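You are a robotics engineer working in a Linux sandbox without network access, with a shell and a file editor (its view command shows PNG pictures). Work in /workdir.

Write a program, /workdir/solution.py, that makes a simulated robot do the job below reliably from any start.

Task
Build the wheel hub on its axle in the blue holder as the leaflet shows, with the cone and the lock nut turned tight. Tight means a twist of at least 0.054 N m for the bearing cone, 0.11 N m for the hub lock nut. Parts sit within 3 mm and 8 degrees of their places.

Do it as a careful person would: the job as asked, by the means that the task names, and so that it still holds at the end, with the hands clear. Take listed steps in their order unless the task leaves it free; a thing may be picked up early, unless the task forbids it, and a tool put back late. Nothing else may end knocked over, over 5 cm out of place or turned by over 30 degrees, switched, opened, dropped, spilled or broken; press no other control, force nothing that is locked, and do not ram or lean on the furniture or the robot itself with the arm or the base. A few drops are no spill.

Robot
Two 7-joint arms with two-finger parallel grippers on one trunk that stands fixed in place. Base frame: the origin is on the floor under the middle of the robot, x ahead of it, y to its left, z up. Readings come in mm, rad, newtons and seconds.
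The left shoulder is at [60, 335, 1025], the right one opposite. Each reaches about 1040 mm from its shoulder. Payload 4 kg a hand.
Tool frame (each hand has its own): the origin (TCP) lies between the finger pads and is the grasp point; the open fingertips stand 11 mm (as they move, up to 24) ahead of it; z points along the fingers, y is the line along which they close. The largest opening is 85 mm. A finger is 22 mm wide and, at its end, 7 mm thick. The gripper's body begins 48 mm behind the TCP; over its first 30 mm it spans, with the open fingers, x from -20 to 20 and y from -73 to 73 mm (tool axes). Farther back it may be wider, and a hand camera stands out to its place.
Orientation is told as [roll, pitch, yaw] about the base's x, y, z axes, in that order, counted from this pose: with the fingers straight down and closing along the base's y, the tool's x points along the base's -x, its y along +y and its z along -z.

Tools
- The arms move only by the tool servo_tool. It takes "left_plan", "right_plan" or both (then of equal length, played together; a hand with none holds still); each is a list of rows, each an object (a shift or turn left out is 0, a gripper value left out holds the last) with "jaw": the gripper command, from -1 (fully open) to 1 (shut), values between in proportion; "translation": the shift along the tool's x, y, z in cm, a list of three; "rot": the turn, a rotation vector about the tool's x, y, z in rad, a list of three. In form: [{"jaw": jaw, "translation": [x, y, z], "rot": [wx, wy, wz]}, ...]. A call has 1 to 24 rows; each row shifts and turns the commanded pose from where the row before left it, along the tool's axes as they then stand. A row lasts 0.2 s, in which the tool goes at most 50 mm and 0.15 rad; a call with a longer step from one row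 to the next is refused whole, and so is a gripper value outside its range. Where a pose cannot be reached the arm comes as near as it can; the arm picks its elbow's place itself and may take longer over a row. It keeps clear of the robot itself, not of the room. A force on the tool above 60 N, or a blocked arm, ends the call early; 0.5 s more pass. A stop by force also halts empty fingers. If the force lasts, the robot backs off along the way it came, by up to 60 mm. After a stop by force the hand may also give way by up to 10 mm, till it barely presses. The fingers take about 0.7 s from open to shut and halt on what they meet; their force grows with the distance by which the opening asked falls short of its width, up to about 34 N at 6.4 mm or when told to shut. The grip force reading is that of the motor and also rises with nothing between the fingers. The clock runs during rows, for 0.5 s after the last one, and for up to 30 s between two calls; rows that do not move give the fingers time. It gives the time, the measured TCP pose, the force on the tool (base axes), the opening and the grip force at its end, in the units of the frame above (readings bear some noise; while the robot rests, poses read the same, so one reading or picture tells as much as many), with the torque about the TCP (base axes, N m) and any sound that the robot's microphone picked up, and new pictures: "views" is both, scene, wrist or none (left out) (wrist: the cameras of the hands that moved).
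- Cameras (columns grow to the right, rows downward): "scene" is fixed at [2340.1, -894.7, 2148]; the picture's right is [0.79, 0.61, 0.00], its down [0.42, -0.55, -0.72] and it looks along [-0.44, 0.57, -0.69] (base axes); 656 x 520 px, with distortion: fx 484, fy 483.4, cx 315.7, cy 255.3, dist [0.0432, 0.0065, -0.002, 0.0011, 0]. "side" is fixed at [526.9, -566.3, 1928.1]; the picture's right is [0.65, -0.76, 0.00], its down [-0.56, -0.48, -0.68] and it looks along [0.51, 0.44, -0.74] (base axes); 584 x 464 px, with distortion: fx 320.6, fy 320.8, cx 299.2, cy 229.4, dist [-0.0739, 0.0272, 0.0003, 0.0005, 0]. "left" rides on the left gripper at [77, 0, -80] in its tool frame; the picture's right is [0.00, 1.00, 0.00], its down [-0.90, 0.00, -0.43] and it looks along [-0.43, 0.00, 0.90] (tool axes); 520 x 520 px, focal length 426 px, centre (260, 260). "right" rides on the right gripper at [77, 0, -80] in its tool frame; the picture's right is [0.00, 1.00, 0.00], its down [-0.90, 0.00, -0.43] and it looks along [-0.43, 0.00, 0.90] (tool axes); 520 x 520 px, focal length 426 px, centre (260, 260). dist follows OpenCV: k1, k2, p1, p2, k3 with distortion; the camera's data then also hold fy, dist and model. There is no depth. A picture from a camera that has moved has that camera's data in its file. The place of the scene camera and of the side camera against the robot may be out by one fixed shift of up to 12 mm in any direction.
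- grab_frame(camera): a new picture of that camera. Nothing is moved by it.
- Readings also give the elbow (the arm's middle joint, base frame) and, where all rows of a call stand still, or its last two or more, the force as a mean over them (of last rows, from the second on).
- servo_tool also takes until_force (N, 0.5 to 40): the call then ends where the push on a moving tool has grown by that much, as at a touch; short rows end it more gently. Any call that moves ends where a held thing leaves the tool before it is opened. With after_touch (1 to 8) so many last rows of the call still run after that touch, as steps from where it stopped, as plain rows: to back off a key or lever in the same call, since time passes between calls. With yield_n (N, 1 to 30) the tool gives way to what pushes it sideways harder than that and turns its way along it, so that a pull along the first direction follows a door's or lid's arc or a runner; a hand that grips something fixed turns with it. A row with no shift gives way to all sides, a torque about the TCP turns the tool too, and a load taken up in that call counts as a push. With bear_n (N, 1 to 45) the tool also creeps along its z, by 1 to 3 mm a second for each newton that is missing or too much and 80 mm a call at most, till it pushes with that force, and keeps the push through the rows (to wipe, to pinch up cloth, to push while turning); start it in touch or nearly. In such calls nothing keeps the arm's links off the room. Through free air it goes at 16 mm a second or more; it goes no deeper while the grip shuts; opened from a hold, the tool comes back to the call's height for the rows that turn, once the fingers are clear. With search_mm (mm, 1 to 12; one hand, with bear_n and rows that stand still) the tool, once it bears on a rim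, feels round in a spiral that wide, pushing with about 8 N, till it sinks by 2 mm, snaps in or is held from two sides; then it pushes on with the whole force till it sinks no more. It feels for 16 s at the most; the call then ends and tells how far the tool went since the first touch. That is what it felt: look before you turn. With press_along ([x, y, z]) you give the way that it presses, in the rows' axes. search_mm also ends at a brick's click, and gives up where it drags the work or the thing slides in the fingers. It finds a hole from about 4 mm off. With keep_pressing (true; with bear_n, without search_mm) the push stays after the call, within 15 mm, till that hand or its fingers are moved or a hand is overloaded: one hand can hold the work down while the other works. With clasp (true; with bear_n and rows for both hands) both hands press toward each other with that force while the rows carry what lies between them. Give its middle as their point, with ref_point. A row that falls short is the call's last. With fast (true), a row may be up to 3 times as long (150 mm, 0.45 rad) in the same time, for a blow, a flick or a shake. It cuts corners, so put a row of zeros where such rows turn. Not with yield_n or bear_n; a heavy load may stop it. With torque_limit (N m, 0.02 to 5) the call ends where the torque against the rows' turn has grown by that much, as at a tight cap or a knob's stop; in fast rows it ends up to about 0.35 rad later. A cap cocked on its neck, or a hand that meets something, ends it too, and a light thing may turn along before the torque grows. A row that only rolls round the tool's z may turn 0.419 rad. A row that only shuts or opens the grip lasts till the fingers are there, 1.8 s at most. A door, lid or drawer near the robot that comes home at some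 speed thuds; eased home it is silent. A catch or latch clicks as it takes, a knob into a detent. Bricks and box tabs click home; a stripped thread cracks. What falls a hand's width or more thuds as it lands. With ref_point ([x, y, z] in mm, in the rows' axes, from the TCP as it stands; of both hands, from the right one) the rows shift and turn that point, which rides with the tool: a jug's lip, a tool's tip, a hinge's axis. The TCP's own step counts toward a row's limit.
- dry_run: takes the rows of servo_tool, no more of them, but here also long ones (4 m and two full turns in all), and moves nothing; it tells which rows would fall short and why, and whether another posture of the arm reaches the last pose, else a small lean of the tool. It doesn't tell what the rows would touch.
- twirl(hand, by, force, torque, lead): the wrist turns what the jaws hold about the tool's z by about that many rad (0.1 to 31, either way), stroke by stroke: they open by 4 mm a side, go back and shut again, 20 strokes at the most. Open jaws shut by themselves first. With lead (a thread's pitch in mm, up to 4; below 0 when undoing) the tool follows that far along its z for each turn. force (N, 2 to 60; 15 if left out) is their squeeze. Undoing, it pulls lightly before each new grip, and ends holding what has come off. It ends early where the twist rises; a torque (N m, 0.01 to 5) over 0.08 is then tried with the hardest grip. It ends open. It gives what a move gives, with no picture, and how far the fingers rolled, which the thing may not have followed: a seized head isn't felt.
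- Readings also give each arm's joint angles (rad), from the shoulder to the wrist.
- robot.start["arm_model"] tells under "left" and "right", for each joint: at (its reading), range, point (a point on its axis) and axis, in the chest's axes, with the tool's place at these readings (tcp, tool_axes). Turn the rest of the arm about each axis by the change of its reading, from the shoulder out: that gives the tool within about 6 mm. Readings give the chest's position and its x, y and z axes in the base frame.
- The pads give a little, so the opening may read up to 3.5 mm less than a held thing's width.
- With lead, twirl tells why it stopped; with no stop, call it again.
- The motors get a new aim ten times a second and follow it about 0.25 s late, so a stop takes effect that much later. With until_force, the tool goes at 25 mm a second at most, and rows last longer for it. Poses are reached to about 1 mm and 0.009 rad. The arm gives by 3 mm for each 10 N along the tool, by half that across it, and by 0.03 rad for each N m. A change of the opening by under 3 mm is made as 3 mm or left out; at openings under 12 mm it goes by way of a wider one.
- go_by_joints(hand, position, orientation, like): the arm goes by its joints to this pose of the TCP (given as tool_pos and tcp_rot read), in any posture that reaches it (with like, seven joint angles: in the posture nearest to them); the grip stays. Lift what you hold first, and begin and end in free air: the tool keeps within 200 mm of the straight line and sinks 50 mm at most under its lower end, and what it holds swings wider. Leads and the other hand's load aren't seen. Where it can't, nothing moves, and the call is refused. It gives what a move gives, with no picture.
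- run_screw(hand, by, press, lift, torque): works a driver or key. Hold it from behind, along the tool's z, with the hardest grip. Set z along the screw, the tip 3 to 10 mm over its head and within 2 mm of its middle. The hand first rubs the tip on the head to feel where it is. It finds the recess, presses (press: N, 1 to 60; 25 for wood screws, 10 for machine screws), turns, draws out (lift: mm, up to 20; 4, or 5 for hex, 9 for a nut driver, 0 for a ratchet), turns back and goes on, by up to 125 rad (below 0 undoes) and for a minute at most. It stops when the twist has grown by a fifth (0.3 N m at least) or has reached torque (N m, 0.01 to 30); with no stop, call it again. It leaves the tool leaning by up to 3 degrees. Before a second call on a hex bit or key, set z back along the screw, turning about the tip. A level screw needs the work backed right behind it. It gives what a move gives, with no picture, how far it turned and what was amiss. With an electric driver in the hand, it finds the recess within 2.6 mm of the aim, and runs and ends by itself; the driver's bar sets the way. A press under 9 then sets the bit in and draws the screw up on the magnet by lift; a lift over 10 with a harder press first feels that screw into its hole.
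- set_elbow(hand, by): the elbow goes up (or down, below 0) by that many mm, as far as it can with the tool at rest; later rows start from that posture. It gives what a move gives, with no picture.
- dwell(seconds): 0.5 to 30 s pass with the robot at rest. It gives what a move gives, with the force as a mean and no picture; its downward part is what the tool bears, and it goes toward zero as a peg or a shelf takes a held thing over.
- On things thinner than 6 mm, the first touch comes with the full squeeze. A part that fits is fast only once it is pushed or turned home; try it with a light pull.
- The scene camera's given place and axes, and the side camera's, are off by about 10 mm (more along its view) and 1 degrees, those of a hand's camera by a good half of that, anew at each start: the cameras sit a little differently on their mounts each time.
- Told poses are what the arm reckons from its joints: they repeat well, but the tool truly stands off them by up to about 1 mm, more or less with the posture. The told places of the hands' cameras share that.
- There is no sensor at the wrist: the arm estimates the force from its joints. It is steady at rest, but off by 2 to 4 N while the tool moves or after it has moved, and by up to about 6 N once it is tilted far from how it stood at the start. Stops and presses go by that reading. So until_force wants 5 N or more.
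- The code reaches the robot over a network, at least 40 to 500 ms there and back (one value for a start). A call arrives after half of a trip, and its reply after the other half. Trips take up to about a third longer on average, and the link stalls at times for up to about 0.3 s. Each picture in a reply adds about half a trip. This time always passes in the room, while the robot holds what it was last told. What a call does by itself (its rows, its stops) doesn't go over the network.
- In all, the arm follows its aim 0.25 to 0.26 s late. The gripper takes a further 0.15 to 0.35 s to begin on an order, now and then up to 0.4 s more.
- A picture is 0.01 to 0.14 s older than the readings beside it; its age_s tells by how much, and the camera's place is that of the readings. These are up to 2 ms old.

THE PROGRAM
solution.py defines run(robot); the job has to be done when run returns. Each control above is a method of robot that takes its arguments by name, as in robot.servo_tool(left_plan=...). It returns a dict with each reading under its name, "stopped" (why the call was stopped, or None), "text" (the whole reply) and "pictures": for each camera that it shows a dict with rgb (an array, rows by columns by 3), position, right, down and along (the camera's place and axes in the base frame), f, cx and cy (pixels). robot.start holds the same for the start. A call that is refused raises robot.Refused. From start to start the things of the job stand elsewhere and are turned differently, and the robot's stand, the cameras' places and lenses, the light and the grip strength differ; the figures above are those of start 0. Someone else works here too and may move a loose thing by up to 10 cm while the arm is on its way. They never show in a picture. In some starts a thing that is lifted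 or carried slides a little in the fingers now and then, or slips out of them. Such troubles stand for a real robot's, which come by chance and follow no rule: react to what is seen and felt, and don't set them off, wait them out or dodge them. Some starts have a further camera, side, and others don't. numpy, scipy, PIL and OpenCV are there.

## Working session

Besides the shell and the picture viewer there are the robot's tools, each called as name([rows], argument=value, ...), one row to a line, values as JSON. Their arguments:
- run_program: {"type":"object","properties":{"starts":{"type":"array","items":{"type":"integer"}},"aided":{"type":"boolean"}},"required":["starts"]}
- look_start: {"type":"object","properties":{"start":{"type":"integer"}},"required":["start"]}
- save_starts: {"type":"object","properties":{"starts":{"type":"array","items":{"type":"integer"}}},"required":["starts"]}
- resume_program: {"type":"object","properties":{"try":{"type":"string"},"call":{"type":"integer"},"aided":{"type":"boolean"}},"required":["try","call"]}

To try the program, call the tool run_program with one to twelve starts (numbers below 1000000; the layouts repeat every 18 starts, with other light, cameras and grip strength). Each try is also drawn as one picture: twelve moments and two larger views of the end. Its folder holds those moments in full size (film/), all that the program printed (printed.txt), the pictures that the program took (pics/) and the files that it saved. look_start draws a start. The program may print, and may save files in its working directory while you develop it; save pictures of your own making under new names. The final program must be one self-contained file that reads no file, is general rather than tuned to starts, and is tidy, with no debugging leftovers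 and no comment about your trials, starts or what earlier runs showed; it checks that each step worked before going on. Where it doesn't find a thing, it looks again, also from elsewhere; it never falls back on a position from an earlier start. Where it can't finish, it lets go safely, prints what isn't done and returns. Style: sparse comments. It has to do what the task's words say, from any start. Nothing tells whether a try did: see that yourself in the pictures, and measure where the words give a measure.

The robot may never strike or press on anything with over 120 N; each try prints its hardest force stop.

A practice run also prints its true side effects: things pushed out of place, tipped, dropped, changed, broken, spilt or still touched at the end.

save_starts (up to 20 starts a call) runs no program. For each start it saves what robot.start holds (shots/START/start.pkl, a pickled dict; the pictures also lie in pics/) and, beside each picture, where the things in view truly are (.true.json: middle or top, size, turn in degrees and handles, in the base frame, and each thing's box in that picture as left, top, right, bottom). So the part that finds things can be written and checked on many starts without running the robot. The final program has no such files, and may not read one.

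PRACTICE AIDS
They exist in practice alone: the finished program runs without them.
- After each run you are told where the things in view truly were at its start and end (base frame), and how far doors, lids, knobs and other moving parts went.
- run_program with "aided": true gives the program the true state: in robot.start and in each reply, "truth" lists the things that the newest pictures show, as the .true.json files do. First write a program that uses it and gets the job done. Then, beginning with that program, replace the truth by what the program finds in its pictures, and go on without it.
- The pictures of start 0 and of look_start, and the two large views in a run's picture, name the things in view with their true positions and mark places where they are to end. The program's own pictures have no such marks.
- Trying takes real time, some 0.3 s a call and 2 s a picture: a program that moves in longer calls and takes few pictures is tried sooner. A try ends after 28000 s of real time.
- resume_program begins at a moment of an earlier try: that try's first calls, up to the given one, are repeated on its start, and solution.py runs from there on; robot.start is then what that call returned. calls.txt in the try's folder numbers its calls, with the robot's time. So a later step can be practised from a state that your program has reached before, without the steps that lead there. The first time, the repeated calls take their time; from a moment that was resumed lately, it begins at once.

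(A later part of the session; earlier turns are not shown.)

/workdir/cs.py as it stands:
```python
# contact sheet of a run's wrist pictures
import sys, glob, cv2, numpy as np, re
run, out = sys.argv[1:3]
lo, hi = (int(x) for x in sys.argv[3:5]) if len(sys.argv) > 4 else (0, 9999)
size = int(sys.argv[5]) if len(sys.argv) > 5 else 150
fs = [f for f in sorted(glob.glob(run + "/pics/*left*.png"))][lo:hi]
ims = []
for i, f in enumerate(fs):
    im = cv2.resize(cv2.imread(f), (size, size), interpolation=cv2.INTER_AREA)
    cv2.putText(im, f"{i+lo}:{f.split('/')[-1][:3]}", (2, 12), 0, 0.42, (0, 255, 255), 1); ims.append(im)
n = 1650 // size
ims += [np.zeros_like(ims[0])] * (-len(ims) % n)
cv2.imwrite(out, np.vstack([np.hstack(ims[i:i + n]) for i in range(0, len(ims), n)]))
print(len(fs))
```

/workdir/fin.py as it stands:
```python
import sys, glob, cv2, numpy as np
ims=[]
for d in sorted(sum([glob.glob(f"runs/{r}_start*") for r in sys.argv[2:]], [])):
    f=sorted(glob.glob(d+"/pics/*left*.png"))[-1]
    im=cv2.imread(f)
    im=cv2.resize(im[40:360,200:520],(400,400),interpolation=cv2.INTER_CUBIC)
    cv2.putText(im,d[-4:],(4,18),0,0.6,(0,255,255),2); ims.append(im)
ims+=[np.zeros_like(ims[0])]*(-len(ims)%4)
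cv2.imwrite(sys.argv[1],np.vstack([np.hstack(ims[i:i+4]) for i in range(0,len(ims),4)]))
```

run_program(starts=[6016,6017,6018,6019,6020,6021,6022,6023], aided=false)

```text
start 6016: the program ran to its end; ended at 1012 s after 371 calls; force stops 0; side effects: none; picture: runs/043_start6016/film.png
truly, at the start (base frame, mm): hub axle middle [646.0, 279.0, 833.0], turned -125.0 degrees; dust ring middle [589.0, -28.0, 770.0], turned -78.0 degrees; ball cage middle [638.0, -18.0, 771.0], turned -78.0 degrees; hub shell middle [560.0, 166.0, 783.0], turned -10.0 degrees; ball cage middle [648.0, -67.0, 771.0], turned -78.0 degrees; dust ring middle [599.0, -77.0, 770.0], turned -78.0 degrees; brass spacer middle [610.0, -126.0, 770.0], turned -78.0 degrees; bearing cone middle [591.0, 82.0, 761.0], turned -148.0 degrees; hub lock nut middle [658.0, -116.0, 772.0], turned -78.0 degrees; hub parts board middle [648.0, -67.0, 762.0], turned -78.0 degrees; hand brush middle [750.0, -300.0, 789.0], turned 5.0 degrees; axle block middle [646.0, 279.0, 764.0], turned -125.0 degrees
truly, at the end (base frame, mm): hub axle middle [664.0, 130.0, 850.0], turned -155.0 degrees; dust ring middle [664.0, 130.0, 883.0], turned -46.0 degrees; hub shell middle [664.0, 129.0, 850.0], turned 14.0 degrees; brass spacer middle [665.0, 130.0, 897.0], turned -67.0 degrees; bearing cone middle [664.0, 130.0, 883.0], turned 10.0 degrees; hub lock nut middle [664.0, 130.0, 903.0], turned -75.0 degrees; axle block middle [646.0, 279.0, 764.0], turned -125.0 degrees; hub parts board middle [648.0, -67.0, 762.0], turned -78.0 degrees
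The hub is built, with the cone and the lock nut tight.

start 6017: the program ran to its end; ended at 1060 s after 413 calls; force stops 0; side effects: none; picture: runs/043_start6017/film.png
truly, at the start (base frame, mm): hub axle middle [700.0, 214.0, 833.0], turned -112.0 degrees; dust ring middle [676.0, -70.0, 770.0], turned -70.0 degrees; ball cage middle [723.0, -53.0, 771.0], turned -70.0 degrees; hub shell middle [566.0, 130.0, 783.0], turned 164.0 degrees; ball cage middle [740.0, -100.0, 771.0], turned -70.0 degrees; dust ring middle [692.0, -117.0, 770.0], turned -70.0 degrees; brass spacer middle [709.0, -164.0, 770.0], turned -70.0 degrees; bearing cone middle [698.0, 79.0, 771.0], turned 30.0 degrees; hub lock nut middle [756.0, -148.0, 772.0], turned -70.0 degrees; axle block middle [700.0, 214.0, 764.0], turned -112.0 degrees; hand brush middle [750.0, -350.0, 789.0], turned 5.0 degrees; hub parts board middle [740.0, -100.0, 762.0], turned -70.0 degrees
truly, at the end (base frame, mm): hub axle middle [666.0, 80.0, 850.0], turned -155.0 degrees; hub shell middle [666.0, 80.0, 850.0], turned -168.0 degrees; dust ring middle [666.0, 80.0, 883.0], turned -73.0 degrees; brass spacer middle [665.0, 80.0, 897.0], turned -55.0 degrees; bearing cone middle [666.0, 80.0, 883.0], turned 55.0 degrees; hub lock nut middle [666.0, 80.0, 903.0], turned -64.0 degrees; axle block middle [700.0, 214.0, 764.0], turned -112.0 degrees; hub parts board middle [740.0, -100.0, 762.0], turned -70.0 degrees
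The hub is built, with the cone and the lock nut tight.

start 6018: the program ran to its end; ended at 907 s after 343 calls; force stops 0; side effects: none; picture: runs/043_start6018/film.png
truly, at the start (base frame, mm): hub axle middle [572.0, 273.0, 833.0], turned -75.0 degrees; dust ring middle [660.0, -66.0, 770.0], turned -112.0 degrees; ball cage middle [706.0, -84.0, 771.0], turned -112.0 degrees; hub shell middle [724.0, 241.0, 783.0], turned -16.0 degrees; ball cage middle [688.0, -131.0, 771.0], turned -112.0 degrees; dust ring middle [642.0, -112.0, 770.0], turned -112.0 degrees; brass spacer middle [623.0, -159.0, 770.0], turned -112.0 degrees; bearing cone middle [573.0, 146.0, 761.0], turned -121.0 degrees; hub lock nut middle [670.0, -177.0, 772.0], turned -112.0 degrees; axle block middle [572.0, 273.0, 764.0], turned -75.0 degrees; hub parts board middle [688.0, -131.0, 762.0], turned -112.0 degrees; hand brush middle [750.0, -350.0, 789.0], turned 5.0 degrees
truly, at the end (base frame, mm): hub axle middle [665.0, 80.0, 850.0], turned -94.0 degrees; hub shell middle [666.0, 80.0, 850.0], turned -29.0 degrees; dust ring middle [666.0, 80.0, 883.0], turned -87.0 degrees; brass spacer middle [665.0, 80.0, 897.0], turned -102.0 degrees; bearing cone middle [665.0, 80.0, 883.0], turned -91.0 degrees; hub lock nut middle [665.0, 80.0, 903.0], turned -124.0 degrees; axle block middle [572.0, 273.0, 764.0], turned -75.0 degrees; hub parts board middle [688.0, -131.0, 762.0], turned -112.0 degrees
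The hub is built, with the cone and the lock nut tight.

start 6019: the program ran to its end; ended at 1066 s after 383 calls; force stops 0; side effects: none; picture: runs/043_start6019/film.png
truly, at the start (base frame, mm): hub axle middle [367.0, 426.0, 833.0], turned -33.0 degrees; dust ring middle [532.0, 274.0, 770.0], turned -45.0 degrees; ball cage middle [568.0, 309.0, 771.0], turned -45.0 degrees; hub shell middle [522.0, 578.0, 783.0], turned 141.0 degrees; ball cage middle [603.0, 273.0, 771.0], turned -45.0 degrees; dust ring middle [567.0, 238.0, 770.0], turned -45.0 degrees; brass spacer middle [603.0, 203.0, 770.0], turned -45.0 degrees; bearing cone middle [639.0, 490.0, 761.0], turned -99.0 degrees; hub lock nut middle [638.0, 238.0, 772.0], turned -45.0 degrees; axle block middle [367.0, 426.0, 764.0], turned -33.0 degrees; leaflet middle [298.0, 761.0, 883.0], turned -46.0 degrees; hub parts board middle [603.0, 273.0, 762.0], turned -45.0 degrees
truly, at the end (base frame, mm): hub axle middle [484.0, 456.0, 850.0], turned -50.0 degrees; dust ring middle [484.0, 456.0, 883.0], turned -115.0 degrees; hub shell middle [484.0, 457.0, 850.0], turned 5.0 degrees; brass spacer middle [484.0, 456.0, 897.0], turned -6.0 degrees; bearing cone middle [484.0, 456.0, 883.0], turned 59.0 degrees; hub lock nut middle [484.0, 456.0, 903.0], turned -129.0 degrees; axle block middle [367.0, 426.0, 764.0], turned -33.0 degrees; leaflet middle [298.0, 761.0, 883.0], turned -46.0 degrees; hub parts board middle [602.0, 274.0, 762.0], turned -45.0 degrees
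The hub is built, with the cone and the lock nut tight.

start 6020: the program ran to its end; ended at 1005 s after 352 calls; force stops 0; side effects: none; picture: runs/043_start6020/film.png
truly, at the start (base frame, mm): hub axle middle [604.0, 246.0, 833.0], turned -67.0 degrees; dust ring middle [670.0, -48.0, 770.0], turned -121.0 degrees; ball cage middle [712.0, -74.0, 771.0], turned -121.0 degrees; hub shell middle [777.0, 120.0, 783.0], turned -164.0 degrees; ball cage middle [686.0, -116.0, 771.0], turned -121.0 degrees; dust ring middle [644.0, -90.0, 770.0], turned -121.0 degrees; brass spacer middle [618.0, -133.0, 770.0], turned -121.0 degrees; bearing cone middle [696.0, -193.0, 771.0], turned -153.0 degrees; hub lock nut middle [660.0, -159.0, 772.0], turned -121.0 degrees; hub parts board middle [686.0, -116.0, 762.0], turned -121.0 degrees; axle block middle [604.0, 246.0, 764.0], turned -67.0 degrees; hand brush middle [750.0, -350.0, 789.0], turned 5.0 degrees
truly, at the end (base frame, mm): hub axle middle [665.0, 80.0, 850.0], turned -95.0 degrees; hub shell middle [666.0, 81.0, 850.0], turned -174.0 degrees; dust ring middle [666.0, 80.0, 883.0], turned -144.0 degrees; brass spacer middle [665.0, 80.0, 897.0], turned -105.0 degrees; bearing cone middle [665.0, 80.0, 883.0], turned 52.0 degrees; hub lock nut middle [665.0, 80.0, 903.0], turned -158.0 degrees; axle block middle [604.0, 246.0, 764.0], turned -67.0 degrees; hub parts board middle [686.0, -116.0, 762.0], turned -121.0 degrees
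The hub is built, with the cone and the lock nut tight.

start 6021: the program ran to its end; ended at 1219 s after 442 calls; force stops 0; side effects: none; picture: runs/043_start6021/film.png
truly, at the start (base frame, mm): hub axle middle [587.0, 189.0, 833.0], turned -70.0 degrees; dust ring middle [721.0, -53.0, 770.0], turned -106.0 degrees; ball cage middle [769.0, -66.0, 771.0], turned -106.0 degrees; hub shell middle [558.0, 79.0, 783.0], turned 18.0 degrees; ball cage middle [755.0, -114.0, 771.0], turned -106.0 degrees; dust ring middle [707.0, -101.0, 770.0], turned -106.0 degrees; brass spacer middle [693.0, -149.0, 770.0], turned -106.0 degrees; bearing cone middle [577.0, -31.0, 761.0], turned -155.0 degrees; hub lock nut middle [741.0, -163.0, 772.0], turned -106.0 degrees; axle block middle [587.0, 189.0, 764.0], turned -70.0 degrees
truly, at the end (base frame, mm): hub axle middle [666.0, 80.0, 850.0], turned -95.0 degrees; dust ring middle [666.0, 80.0, 816.0], turned 177.0 degrees; hub shell middle [667.0, 80.0, 850.0], turned 88.0 degrees; dust ring middle [666.0, 80.0, 883.0], turned -92.0 degrees; brass spacer middle [666.0, 80.0, 897.0], turned -97.0 degrees; bearing cone middle [666.0, 80.0, 883.0], turned 77.0 degrees; hub lock nut middle [666.0, 80.0, 903.0], turned -162.0 degrees; axle block middle [587.0, 189.0, 764.0], turned -70.0 degrees; hub parts board middle [755.0, -114.0, 762.0], turned -106.0 degrees
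The hub shell slipped out of the fingers.
The hub shell is not to be had where it was seen; looking again.
The hub is built, with the cone and the lock nut tight.

start 6022: the program ran to its end; ended at 956 s after 351 calls; force stops 0; side effects: none; picture: runs/043_start6022/film.png
truly, at the start (base frame, mm): hub axle middle [644.0, 255.0, 833.0], turned -79.0 degrees; dust ring middle [676.0, -72.0, 770.0], turned -72.0 degrees; ball cage middle [724.0, -56.0, 771.0], turned -72.0 degrees; hub shell middle [565.0, 7.0, 783.0], turned 16.0 degrees; ball cage middle [740.0, -103.0, 771.0], turned -72.0 degrees; dust ring middle [692.0, -119.0, 770.0], turned -72.0 degrees; brass spacer middle [708.0, -166.0, 770.0], turned -72.0 degrees; bearing cone middle [604.0, -83.0, 761.0], turned 109.0 degrees; hub lock nut middle [755.0, -151.0, 772.0], turned -72.0 degrees; hand brush middle [750.0, -350.0, 789.0], turned 5.0 degrees; hub parts board middle [740.0, -103.0, 762.0], turned -72.0 degrees; axle block middle [644.0, 255.0, 764.0], turned -79.0 degrees
truly, at the end (base frame, mm): hub axle middle [665.0, 80.0, 850.0], turned -95.0 degrees; dust ring middle [665.0, 80.0, 883.0], turned -71.0 degrees; hub shell middle [664.0, 80.0, 850.0], turned 47.0 degrees; brass spacer middle [665.0, 80.0, 897.0], turned -58.0 degrees; bearing cone middle [665.0, 80.0, 883.0], turned 125.0 degrees; hub lock nut middle [665.0, 80.0, 903.0], turned -80.0 degrees; axle block middle [644.0, 255.0, 764.0], turned -79.0 degrees; hub parts board middle [739.0, -104.0, 762.0], turned -71.0 degrees
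The hub is built, with the cone and the lock nut tight.

start 6023: the program ran to its end; ended at 1084 s after 420 calls; force stops 0; side effects: none; picture: runs/043_start6023/film.png
truly, at the start (base frame, mm): hub axle middle [579.0, 256.0, 833.0], turned -111.0 degrees; dust ring middle [652.0, -71.0, 770.0], turned -97.0 degrees; ball cage middle [702.0, -77.0, 771.0], turned -97.0 degrees; hub shell middle [796.0, 141.0, 783.0], turned -31.0 degrees; ball cage middle [696.0, -127.0, 771.0], turned -97.0 degrees; dust ring middle [646.0, -121.0, 770.0], turned -97.0 degrees; brass spacer middle [640.0, -171.0, 770.0], turned -97.0 degrees; bearing cone middle [588.0, 35.0, 761.0], turned 14.0 degrees; hub lock nut middle [690.0, -177.0, 772.0], turned -97.0 degrees; axle block middle [579.0, 256.0, 764.0], turned -111.0 degrees; hub parts board middle [696.0, -127.0, 762.0], turned -97.0 degrees
truly, at the end (base frame, mm): hub axle middle [665.0, 80.0, 850.0], turned -155.0 degrees; hub shell middle [665.0, 79.0, 850.0], turned -49.0 degrees; dust ring middle [664.0, 80.0, 883.0], turned -81.0 degrees; brass spacer middle [664.0, 80.0, 897.0], turned -88.0 degrees; bearing cone middle [665.0, 80.0, 883.0], turned -14.0 degrees; hub lock nut middle [665.0, 80.0, 903.0], turned -82.0 degrees; axle block middle [579.0, 256.0, 764.0], turned -111.0 degrees; hub parts board middle [696.0, -127.0, 762.0], turned -97.0 degrees
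The dust ring slipped out of the fingers.
The bearing cone slipped out of the fingers.
The hub is built, with the cone and the lock nut tight.
```

run_program(starts=[6024,6025,6026,6027,6028,6029,6030,6031], aided=false)

```text
start 6024: the program ran to its end; ended at 1056 s after 359 calls; force stops 0; side effects: none; picture: runs/044_start6024/film.png
truly, at the start (base frame, mm): hub axle middle [583.0, 278.0, 833.0], turned -93.0 degrees; dust ring middle [573.0, -74.0, 770.0], turned -89.0 degrees; ball cage middle [623.0, -73.0, 771.0], turned -89.0 degrees; hub shell middle [814.0, -62.0, 783.0], turned -94.0 degrees; ball cage middle [623.0, -123.0, 771.0], turned -89.0 degrees; dust ring middle [573.0, -124.0, 770.0], turned -89.0 degrees; brass spacer middle [574.0, -174.0, 770.0], turned -89.0 degrees; bearing cone middle [773.0, 30.0, 761.0], turned 170.0 degrees; hub lock nut middle [624.0, -173.0, 772.0], turned -89.0 degrees; hub parts board middle [623.0, -123.0, 762.0], turned -89.0 degrees; axle block middle [583.0, 278.0, 764.0], turned -93.0 degrees; hand brush middle [750.0, -350.0, 789.0], turned 5.0 degrees
truly, at the end (base frame, mm): hub axle middle [665.0, 80.0, 850.0], turned -95.0 degrees; hub shell middle [665.0, 79.0, 850.0], turned -126.0 degrees; dust ring middle [665.0, 80.0, 883.0], turned -66.0 degrees; brass spacer middle [665.0, 80.0, 897.0], turned -69.0 degrees; bearing cone middle [665.0, 80.0, 883.0], turned 78.0 degrees; hub lock nut middle [665.0, 80.0, 903.0], turned -81.0 degrees; axle block middle [583.0, 278.0, 764.0], turned -93.0 degrees; leaflet middle [743.0, 461.0, 883.0], turned -87.0 degrees; hub parts board middle [623.0, -123.0, 762.0], turned -89.0 degrees
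The hub is built, with the cone and the lock nut tight.

start 6025: the program ran to its end; ended at 987 s after 377 calls; force stops 0; side effects: none; picture: runs/044_start6025/film.png
truly, at the start (base frame, mm): hub axle middle [306.0, 482.0, 833.0], turned -45.0 degrees; dust ring middle [586.0, 333.0, 770.0], turned -23.0 degrees; ball cage middle [606.0, 379.0, 771.0], turned -23.0 degrees; hub shell middle [477.0, 564.0, 783.0], turned 105.0 degrees; ball cage middle [652.0, 359.0, 771.0], turned -23.0 degrees; dust ring middle [633.0, 313.0, 770.0], turned -23.0 degrees; bearing cone middle [451.0, 363.0, 761.0], turned -57.0 degrees; hub lock nut middle [698.0, 340.0, 772.0], turned -23.0 degrees; axle block middle [306.0, 482.0, 764.0], turned -45.0 degrees; leaflet middle [283.0, 810.0, 883.0], turned -41.0 degrees
truly, at the end (base frame, mm): hub axle middle [484.0, 456.0, 850.0], turned -50.0 degrees; dust ring middle [484.0, 456.0, 883.0], turned -71.0 degrees; hub shell middle [484.0, 456.0, 850.0], turned -56.0 degrees; brass spacer middle [485.0, 456.0, 897.0], turned 3.0 degrees; bearing cone middle [484.0, 456.0, 883.0], turned -138.0 degrees; hub lock nut middle [484.0, 456.0, 903.0], turned -16.0 degrees; axle block middle [306.0, 482.0, 764.0], turned -45.0 degrees; leaflet middle [283.0, 810.0, 883.0], turned -41.0 degrees; hub parts board middle [653.0, 358.0, 762.0], turned -23.0 degrees
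The hub is built, with the cone and the lock nut tight.

start 6026: the program ran to its end; ended at 1261 s after 428 calls; force stops 0; side effects: none; picture: runs/044_start6026/film.png
truly, at the start (base frame, mm): hub axle middle [338.0, 460.0, 833.0], turned -31.0 degrees; dust ring middle [491.0, 359.0, 770.0], turned -69.0 degrees; ball cage middle [538.0, 377.0, 771.0], turned -69.0 degrees; hub shell middle [551.0, 602.0, 783.0], turned 5.0 degrees; ball cage middle [556.0, 330.0, 771.0], turned -69.0 degrees; dust ring middle [509.0, 312.0, 770.0], turned -69.0 degrees; brass spacer middle [527.0, 265.0, 770.0], turned -69.0 degrees; bearing cone middle [457.0, 455.0, 771.0], turned -171.0 degrees; hub lock nut middle [574.0, 283.0, 772.0], turned -69.0 degrees; axle block middle [338.0, 460.0, 764.0], turned -31.0 degrees; hub parts board middle [556.0, 330.0, 762.0], turned -69.0 degrees
truly, at the end (base frame, mm): hub axle middle [449.0, 492.0, 850.0], turned -50.0 degrees; dust ring middle [449.0, 492.0, 883.0], turned -119.0 degrees; hub shell middle [448.0, 492.0, 850.0], turned -124.0 degrees; brass spacer middle [450.0, 492.0, 897.0], turned -5.0 degrees; bearing cone middle [449.0, 492.0, 883.0], turned 145.0 degrees; hub lock nut middle [449.0, 492.0, 903.0], turned -71.0 degrees; axle block middle [338.0, 460.0, 764.0], turned -31.0 degrees; hub parts board middle [556.0, 331.0, 762.0], turned -69.0 degrees
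The hub shell slipped out of the fingers.
The hub is built, with the cone and the lock nut tight.

start 6027: the program ran to its end; ended at 1154 s after 394 calls; force stops 0; side effects: none; picture: runs/044_start6027/film.png
truly, at the start (base frame, mm): hub axle middle [313.0, 515.0, 833.0], turned -47.0 degrees; dust ring middle [521.0, 319.0, 770.0], turned -44.0 degrees; ball cage middle [555.0, 355.0, 771.0], turned -44.0 degrees; hub shell middle [174.0, 562.0, 783.0], turned -6.0 degrees; ball cage middle [591.0, 320.0, 771.0], turned -44.0 degrees; dust ring middle [556.0, 284.0, 770.0], turned -44.0 degrees; brass spacer middle [592.0, 249.0, 770.0], turned -44.0 degrees; bearing cone middle [685.0, 487.0, 761.0], turned 64.0 degrees; hub lock nut middle [627.0, 285.0, 772.0], turned -44.0 degrees; axle block middle [313.0, 515.0, 764.0], turned -47.0 degrees; hub parts board middle [591.0, 320.0, 762.0], turned -44.0 degrees
truly, at the end (base frame, mm): hub axle middle [449.0, 491.0, 850.0], turned -50.0 degrees; hub shell middle [449.0, 490.0, 850.0], turned 69.0 degrees; dust ring middle [449.0, 491.0, 883.0], turned 69.0 degrees; brass spacer middle [449.0, 492.0, 897.0], turned 53.0 degrees; bearing cone middle [449.0, 491.0, 883.0], turned -99.0 degrees; hub lock nut middle [449.0, 491.0, 903.0], turned -78.0 degrees; axle block middle [313.0, 515.0, 764.0], turned -47.0 degrees; hub parts board middle [591.0, 320.0, 762.0], turned -44.0 degrees
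The hub is built, with the cone and the lock nut tight.

start 6028: the program ran to its end; ended at 955 s after 344 calls; force stops 0; side effects: none; picture: runs/044_start6028/film.png
truly, at the start (base frame, mm): hub axle middle [602.0, 225.0, 833.0], turned -88.0 degrees; dust ring middle [621.0, -77.0, 770.0], turned -75.0 degrees; ball cage middle [670.0, -64.0, 771.0], turned -75.0 degrees; hub shell middle [725.0, 154.0, 783.0], turned -62.0 degrees; ball cage middle [682.0, -112.0, 771.0], turned -75.0 degrees; dust ring middle [634.0, -125.0, 770.0], turned -75.0 degrees; brass spacer middle [647.0, -174.0, 770.0], turned -75.0 degrees; bearing cone middle [771.0, -168.0, 771.0], turned 139.0 degrees; hub lock nut middle [695.0, -161.0, 772.0], turned -75.0 degrees; axle block middle [602.0, 225.0, 764.0], turned -88.0 degrees; hub parts board middle [682.0, -112.0, 762.0], turned -75.0 degrees
truly, at the end (base frame, mm): hub axle middle [665.0, 80.0, 850.0], turned -93.0 degrees; dust ring middle [665.0, 80.0, 883.0], turned -47.0 degrees; hub shell middle [665.0, 80.0, 850.0], turned -73.0 degrees; brass spacer middle [665.0, 81.0, 897.0], turned -62.0 degrees; bearing cone middle [665.0, 80.0, 883.0], turned 176.0 degrees; hub lock nut middle [665.0, 80.0, 903.0], turned -69.0 degrees; axle block middle [602.0, 226.0, 764.0], turned -88.0 degrees; hub parts board middle [682.0, -112.0, 762.0], turned -75.0 degrees
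The hub is built, with the cone and the lock nut tight.

start 6029: the program ran to its end; ended at 918 s after 355 calls; force stops 0; side effects: none; picture: runs/044_start6029/film.png
truly, at the start (base frame, mm): hub axle middle [568.0, 137.0, 833.0], turned -115.0 degrees; dust ring middle [562.0, -55.0, 770.0], turned -91.0 degrees; ball cage middle [612.0, -56.0, 771.0], turned -91.0 degrees; hub shell middle [784.0, 45.0, 783.0], turned 37.0 degrees; ball cage middle [611.0, -106.0, 771.0], turned -91.0 degrees; dust ring middle [561.0, -105.0, 770.0], turned -91.0 degrees; brass spacer middle [560.0, -155.0, 770.0], turned -91.0 degrees; bearing cone middle [762.0, -112.0, 761.0], turned -131.0 degrees; hub lock nut middle [610.0, -156.0, 772.0], turned -91.0 degrees; axle block middle [568.0, 137.0, 764.0], turned -115.0 degrees; hub parts board middle [611.0, -106.0, 762.0], turned -91.0 degrees; hand brush middle [750.0, -350.0, 789.0], turned 5.0 degrees
truly, at the end (base frame, mm): hub axle middle [665.0, 80.0, 850.0], turned -93.0 degrees; dust ring middle [665.0, 80.0, 883.0], turned -44.0 degrees; hub shell middle [665.0, 80.0, 850.0], turned 36.0 degrees; brass spacer middle [665.0, 80.0, 897.0], turned -52.0 degrees; bearing cone middle [665.0, 80.0, 883.0], turned -122.0 degrees; hub lock nut middle [665.0, 80.0, 903.0], turned -68.0 degrees; axle block middle [568.0, 137.0, 764.0], turned -115.0 degrees; leaflet middle [756.0, 439.0, 883.0], turned -91.0 degrees; hub parts board middle [611.0, -107.0, 762.0], turned -91.0 degrees
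The hub is built, with the cone and the lock nut tight.

start 6030: the program ran to its end; ended at 942 s after 360 calls; force stops 0; side effects: none; picture: runs/044_start6030/film.png
truly, at the start (base frame, mm): hub axle middle [568.0, 239.0, 833.0], turned -70.0 degrees; dust ring middle [590.0, -45.0, 770.0], turned -99.0 degrees; ball cage middle [639.0, -52.0, 771.0], turned -99.0 degrees; hub shell middle [781.0, 88.0, 783.0], turned 153.0 degrees; ball cage middle [632.0, -102.0, 771.0], turned -99.0 degrees; dust ring middle [582.0, -94.0, 770.0], turned -99.0 degrees; brass spacer middle [575.0, -144.0, 770.0], turned -99.0 degrees; bearing cone middle [711.0, -57.0, 771.0], turned -50.0 degrees; hub lock nut middle [624.0, -151.0, 772.0], turned -99.0 degrees; hub parts board middle [632.0, -102.0, 762.0], turned -99.0 degrees; axle block middle [568.0, 239.0, 764.0], turned -70.0 degrees; hand brush middle [750.0, -350.0, 789.0], turned 5.0 degrees; leaflet middle [682.0, 528.0, 883.0], turned -78.0 degrees
truly, at the end (base frame, mm): hub axle middle [665.0, 80.0, 850.0], turned -94.0 degrees; hub shell middle [666.0, 81.0, 850.0], turned 163.0 degrees; dust ring middle [665.0, 80.0, 883.0], turned -78.0 degrees; brass spacer middle [665.0, 80.0, 897.0], turned -70.0 degrees; bearing cone middle [665.0, 80.0, 883.0], turned 148.0 degrees; hub lock nut middle [665.0, 80.0, 903.0], turned -68.0 degrees; axle block middle [568.0, 240.0, 764.0], turned -70.0 degrees; hub parts board middle [632.0, -101.0, 762.0], turned -99.0 degrees; leaflet middle [682.0, 528.0, 883.0], turned -78.0 degrees
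The hub is built, with the cone and the lock nut tight.

start 6031: the program ran to its end; ended at 1175 s after 444 calls; force stops 0; side effects: none; picture: runs/044_start6031/film.png
truly, at the start (base frame, mm): hub axle middle [299.0, 519.0, 833.0], turned -38.0 degrees; dust ring middle [589.0, 417.0, 770.0], turned -59.0 degrees; ball cage middle [632.0, 442.0, 771.0], turned -59.0 degrees; hub shell middle [490.0, 611.0, 783.0], turned -67.0 degrees; ball cage middle [658.0, 400.0, 771.0], turned -59.0 degrees; dust ring middle [615.0, 374.0, 770.0], turned -59.0 degrees; brass spacer middle [641.0, 331.0, 770.0], turned -59.0 degrees; bearing cone middle [369.0, 566.0, 761.0], turned -23.0 degrees; hub lock nut middle [684.0, 357.0, 772.0], turned -59.0 degrees; axle block middle [299.0, 519.0, 764.0], turned -38.0 degrees; hub parts board middle [658.0, 400.0, 762.0], turned -59.0 degrees
truly, at the end (base frame, mm): hub axle middle [449.0, 491.0, 850.0], turned -50.0 degrees; dust ring middle [449.0, 491.0, 883.0], turned -2.0 degrees; ball cage middle [449.0, 491.0, 876.0], turned -66.0 degrees; hub shell middle [449.0, 491.0, 850.0], turned -8.0 degrees; ball cage middle [449.0, 491.0, 823.0], turned 21.0 degrees; dust ring middle [449.0, 491.0, 816.0], turned -77.0 degrees; brass spacer middle [448.0, 491.0, 897.0], turned 30.0 degrees; bearing cone middle [449.0, 491.0, 883.0], turned -3.0 degrees; hub lock nut middle [449.0, 491.0, 903.0], turned -57.0 degrees; axle block middle [299.0, 519.0, 764.0], turned -38.0 degrees; hub parts board middle [657.0, 400.0, 762.0], turned -59.0 degrees
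The bearing cone was not picked up; looking again.
The bearing cone is not to be had where it was seen; looking again.
The bearing cone was not picked up; looking again.
The hub is built, with the cone and the lock nut tight.
```

```bash
cd /workdir; python3 fin.py v/fin_b.png 043 044; for d in runs/043_* runs/044_*; do echo $d $(grep -c grab_frame $d/calls.txt) $(grep -c twirl $d/calls.txt); done; for r in 043_start6021 043_start6023 044_start6026 044_start6027 044_start6031 043_start6019; do python3 cs.py runs/$r v/cs_$r.png; done
```

```text
runs/043_start6016 60 14
runs/043_start6017 73 13
runs/043_start6018 60 13
runs/043_start6019 60 14
runs/043_start6020 60 13
runs/043_start6021 87 14
runs/043_start6022 60 14
runs/043_start6023 77 14
runs/044_start6024 60 14
runs/044_start6025 60 14
runs/044_start6026 80 14
runs/044_start6027 60 14
runs/044_start6028 60 13
runs/044_start6029 60 13
runs/044_start6030 60 13
runs/044_start6031 80 14
88
78
81
61
81
61
```

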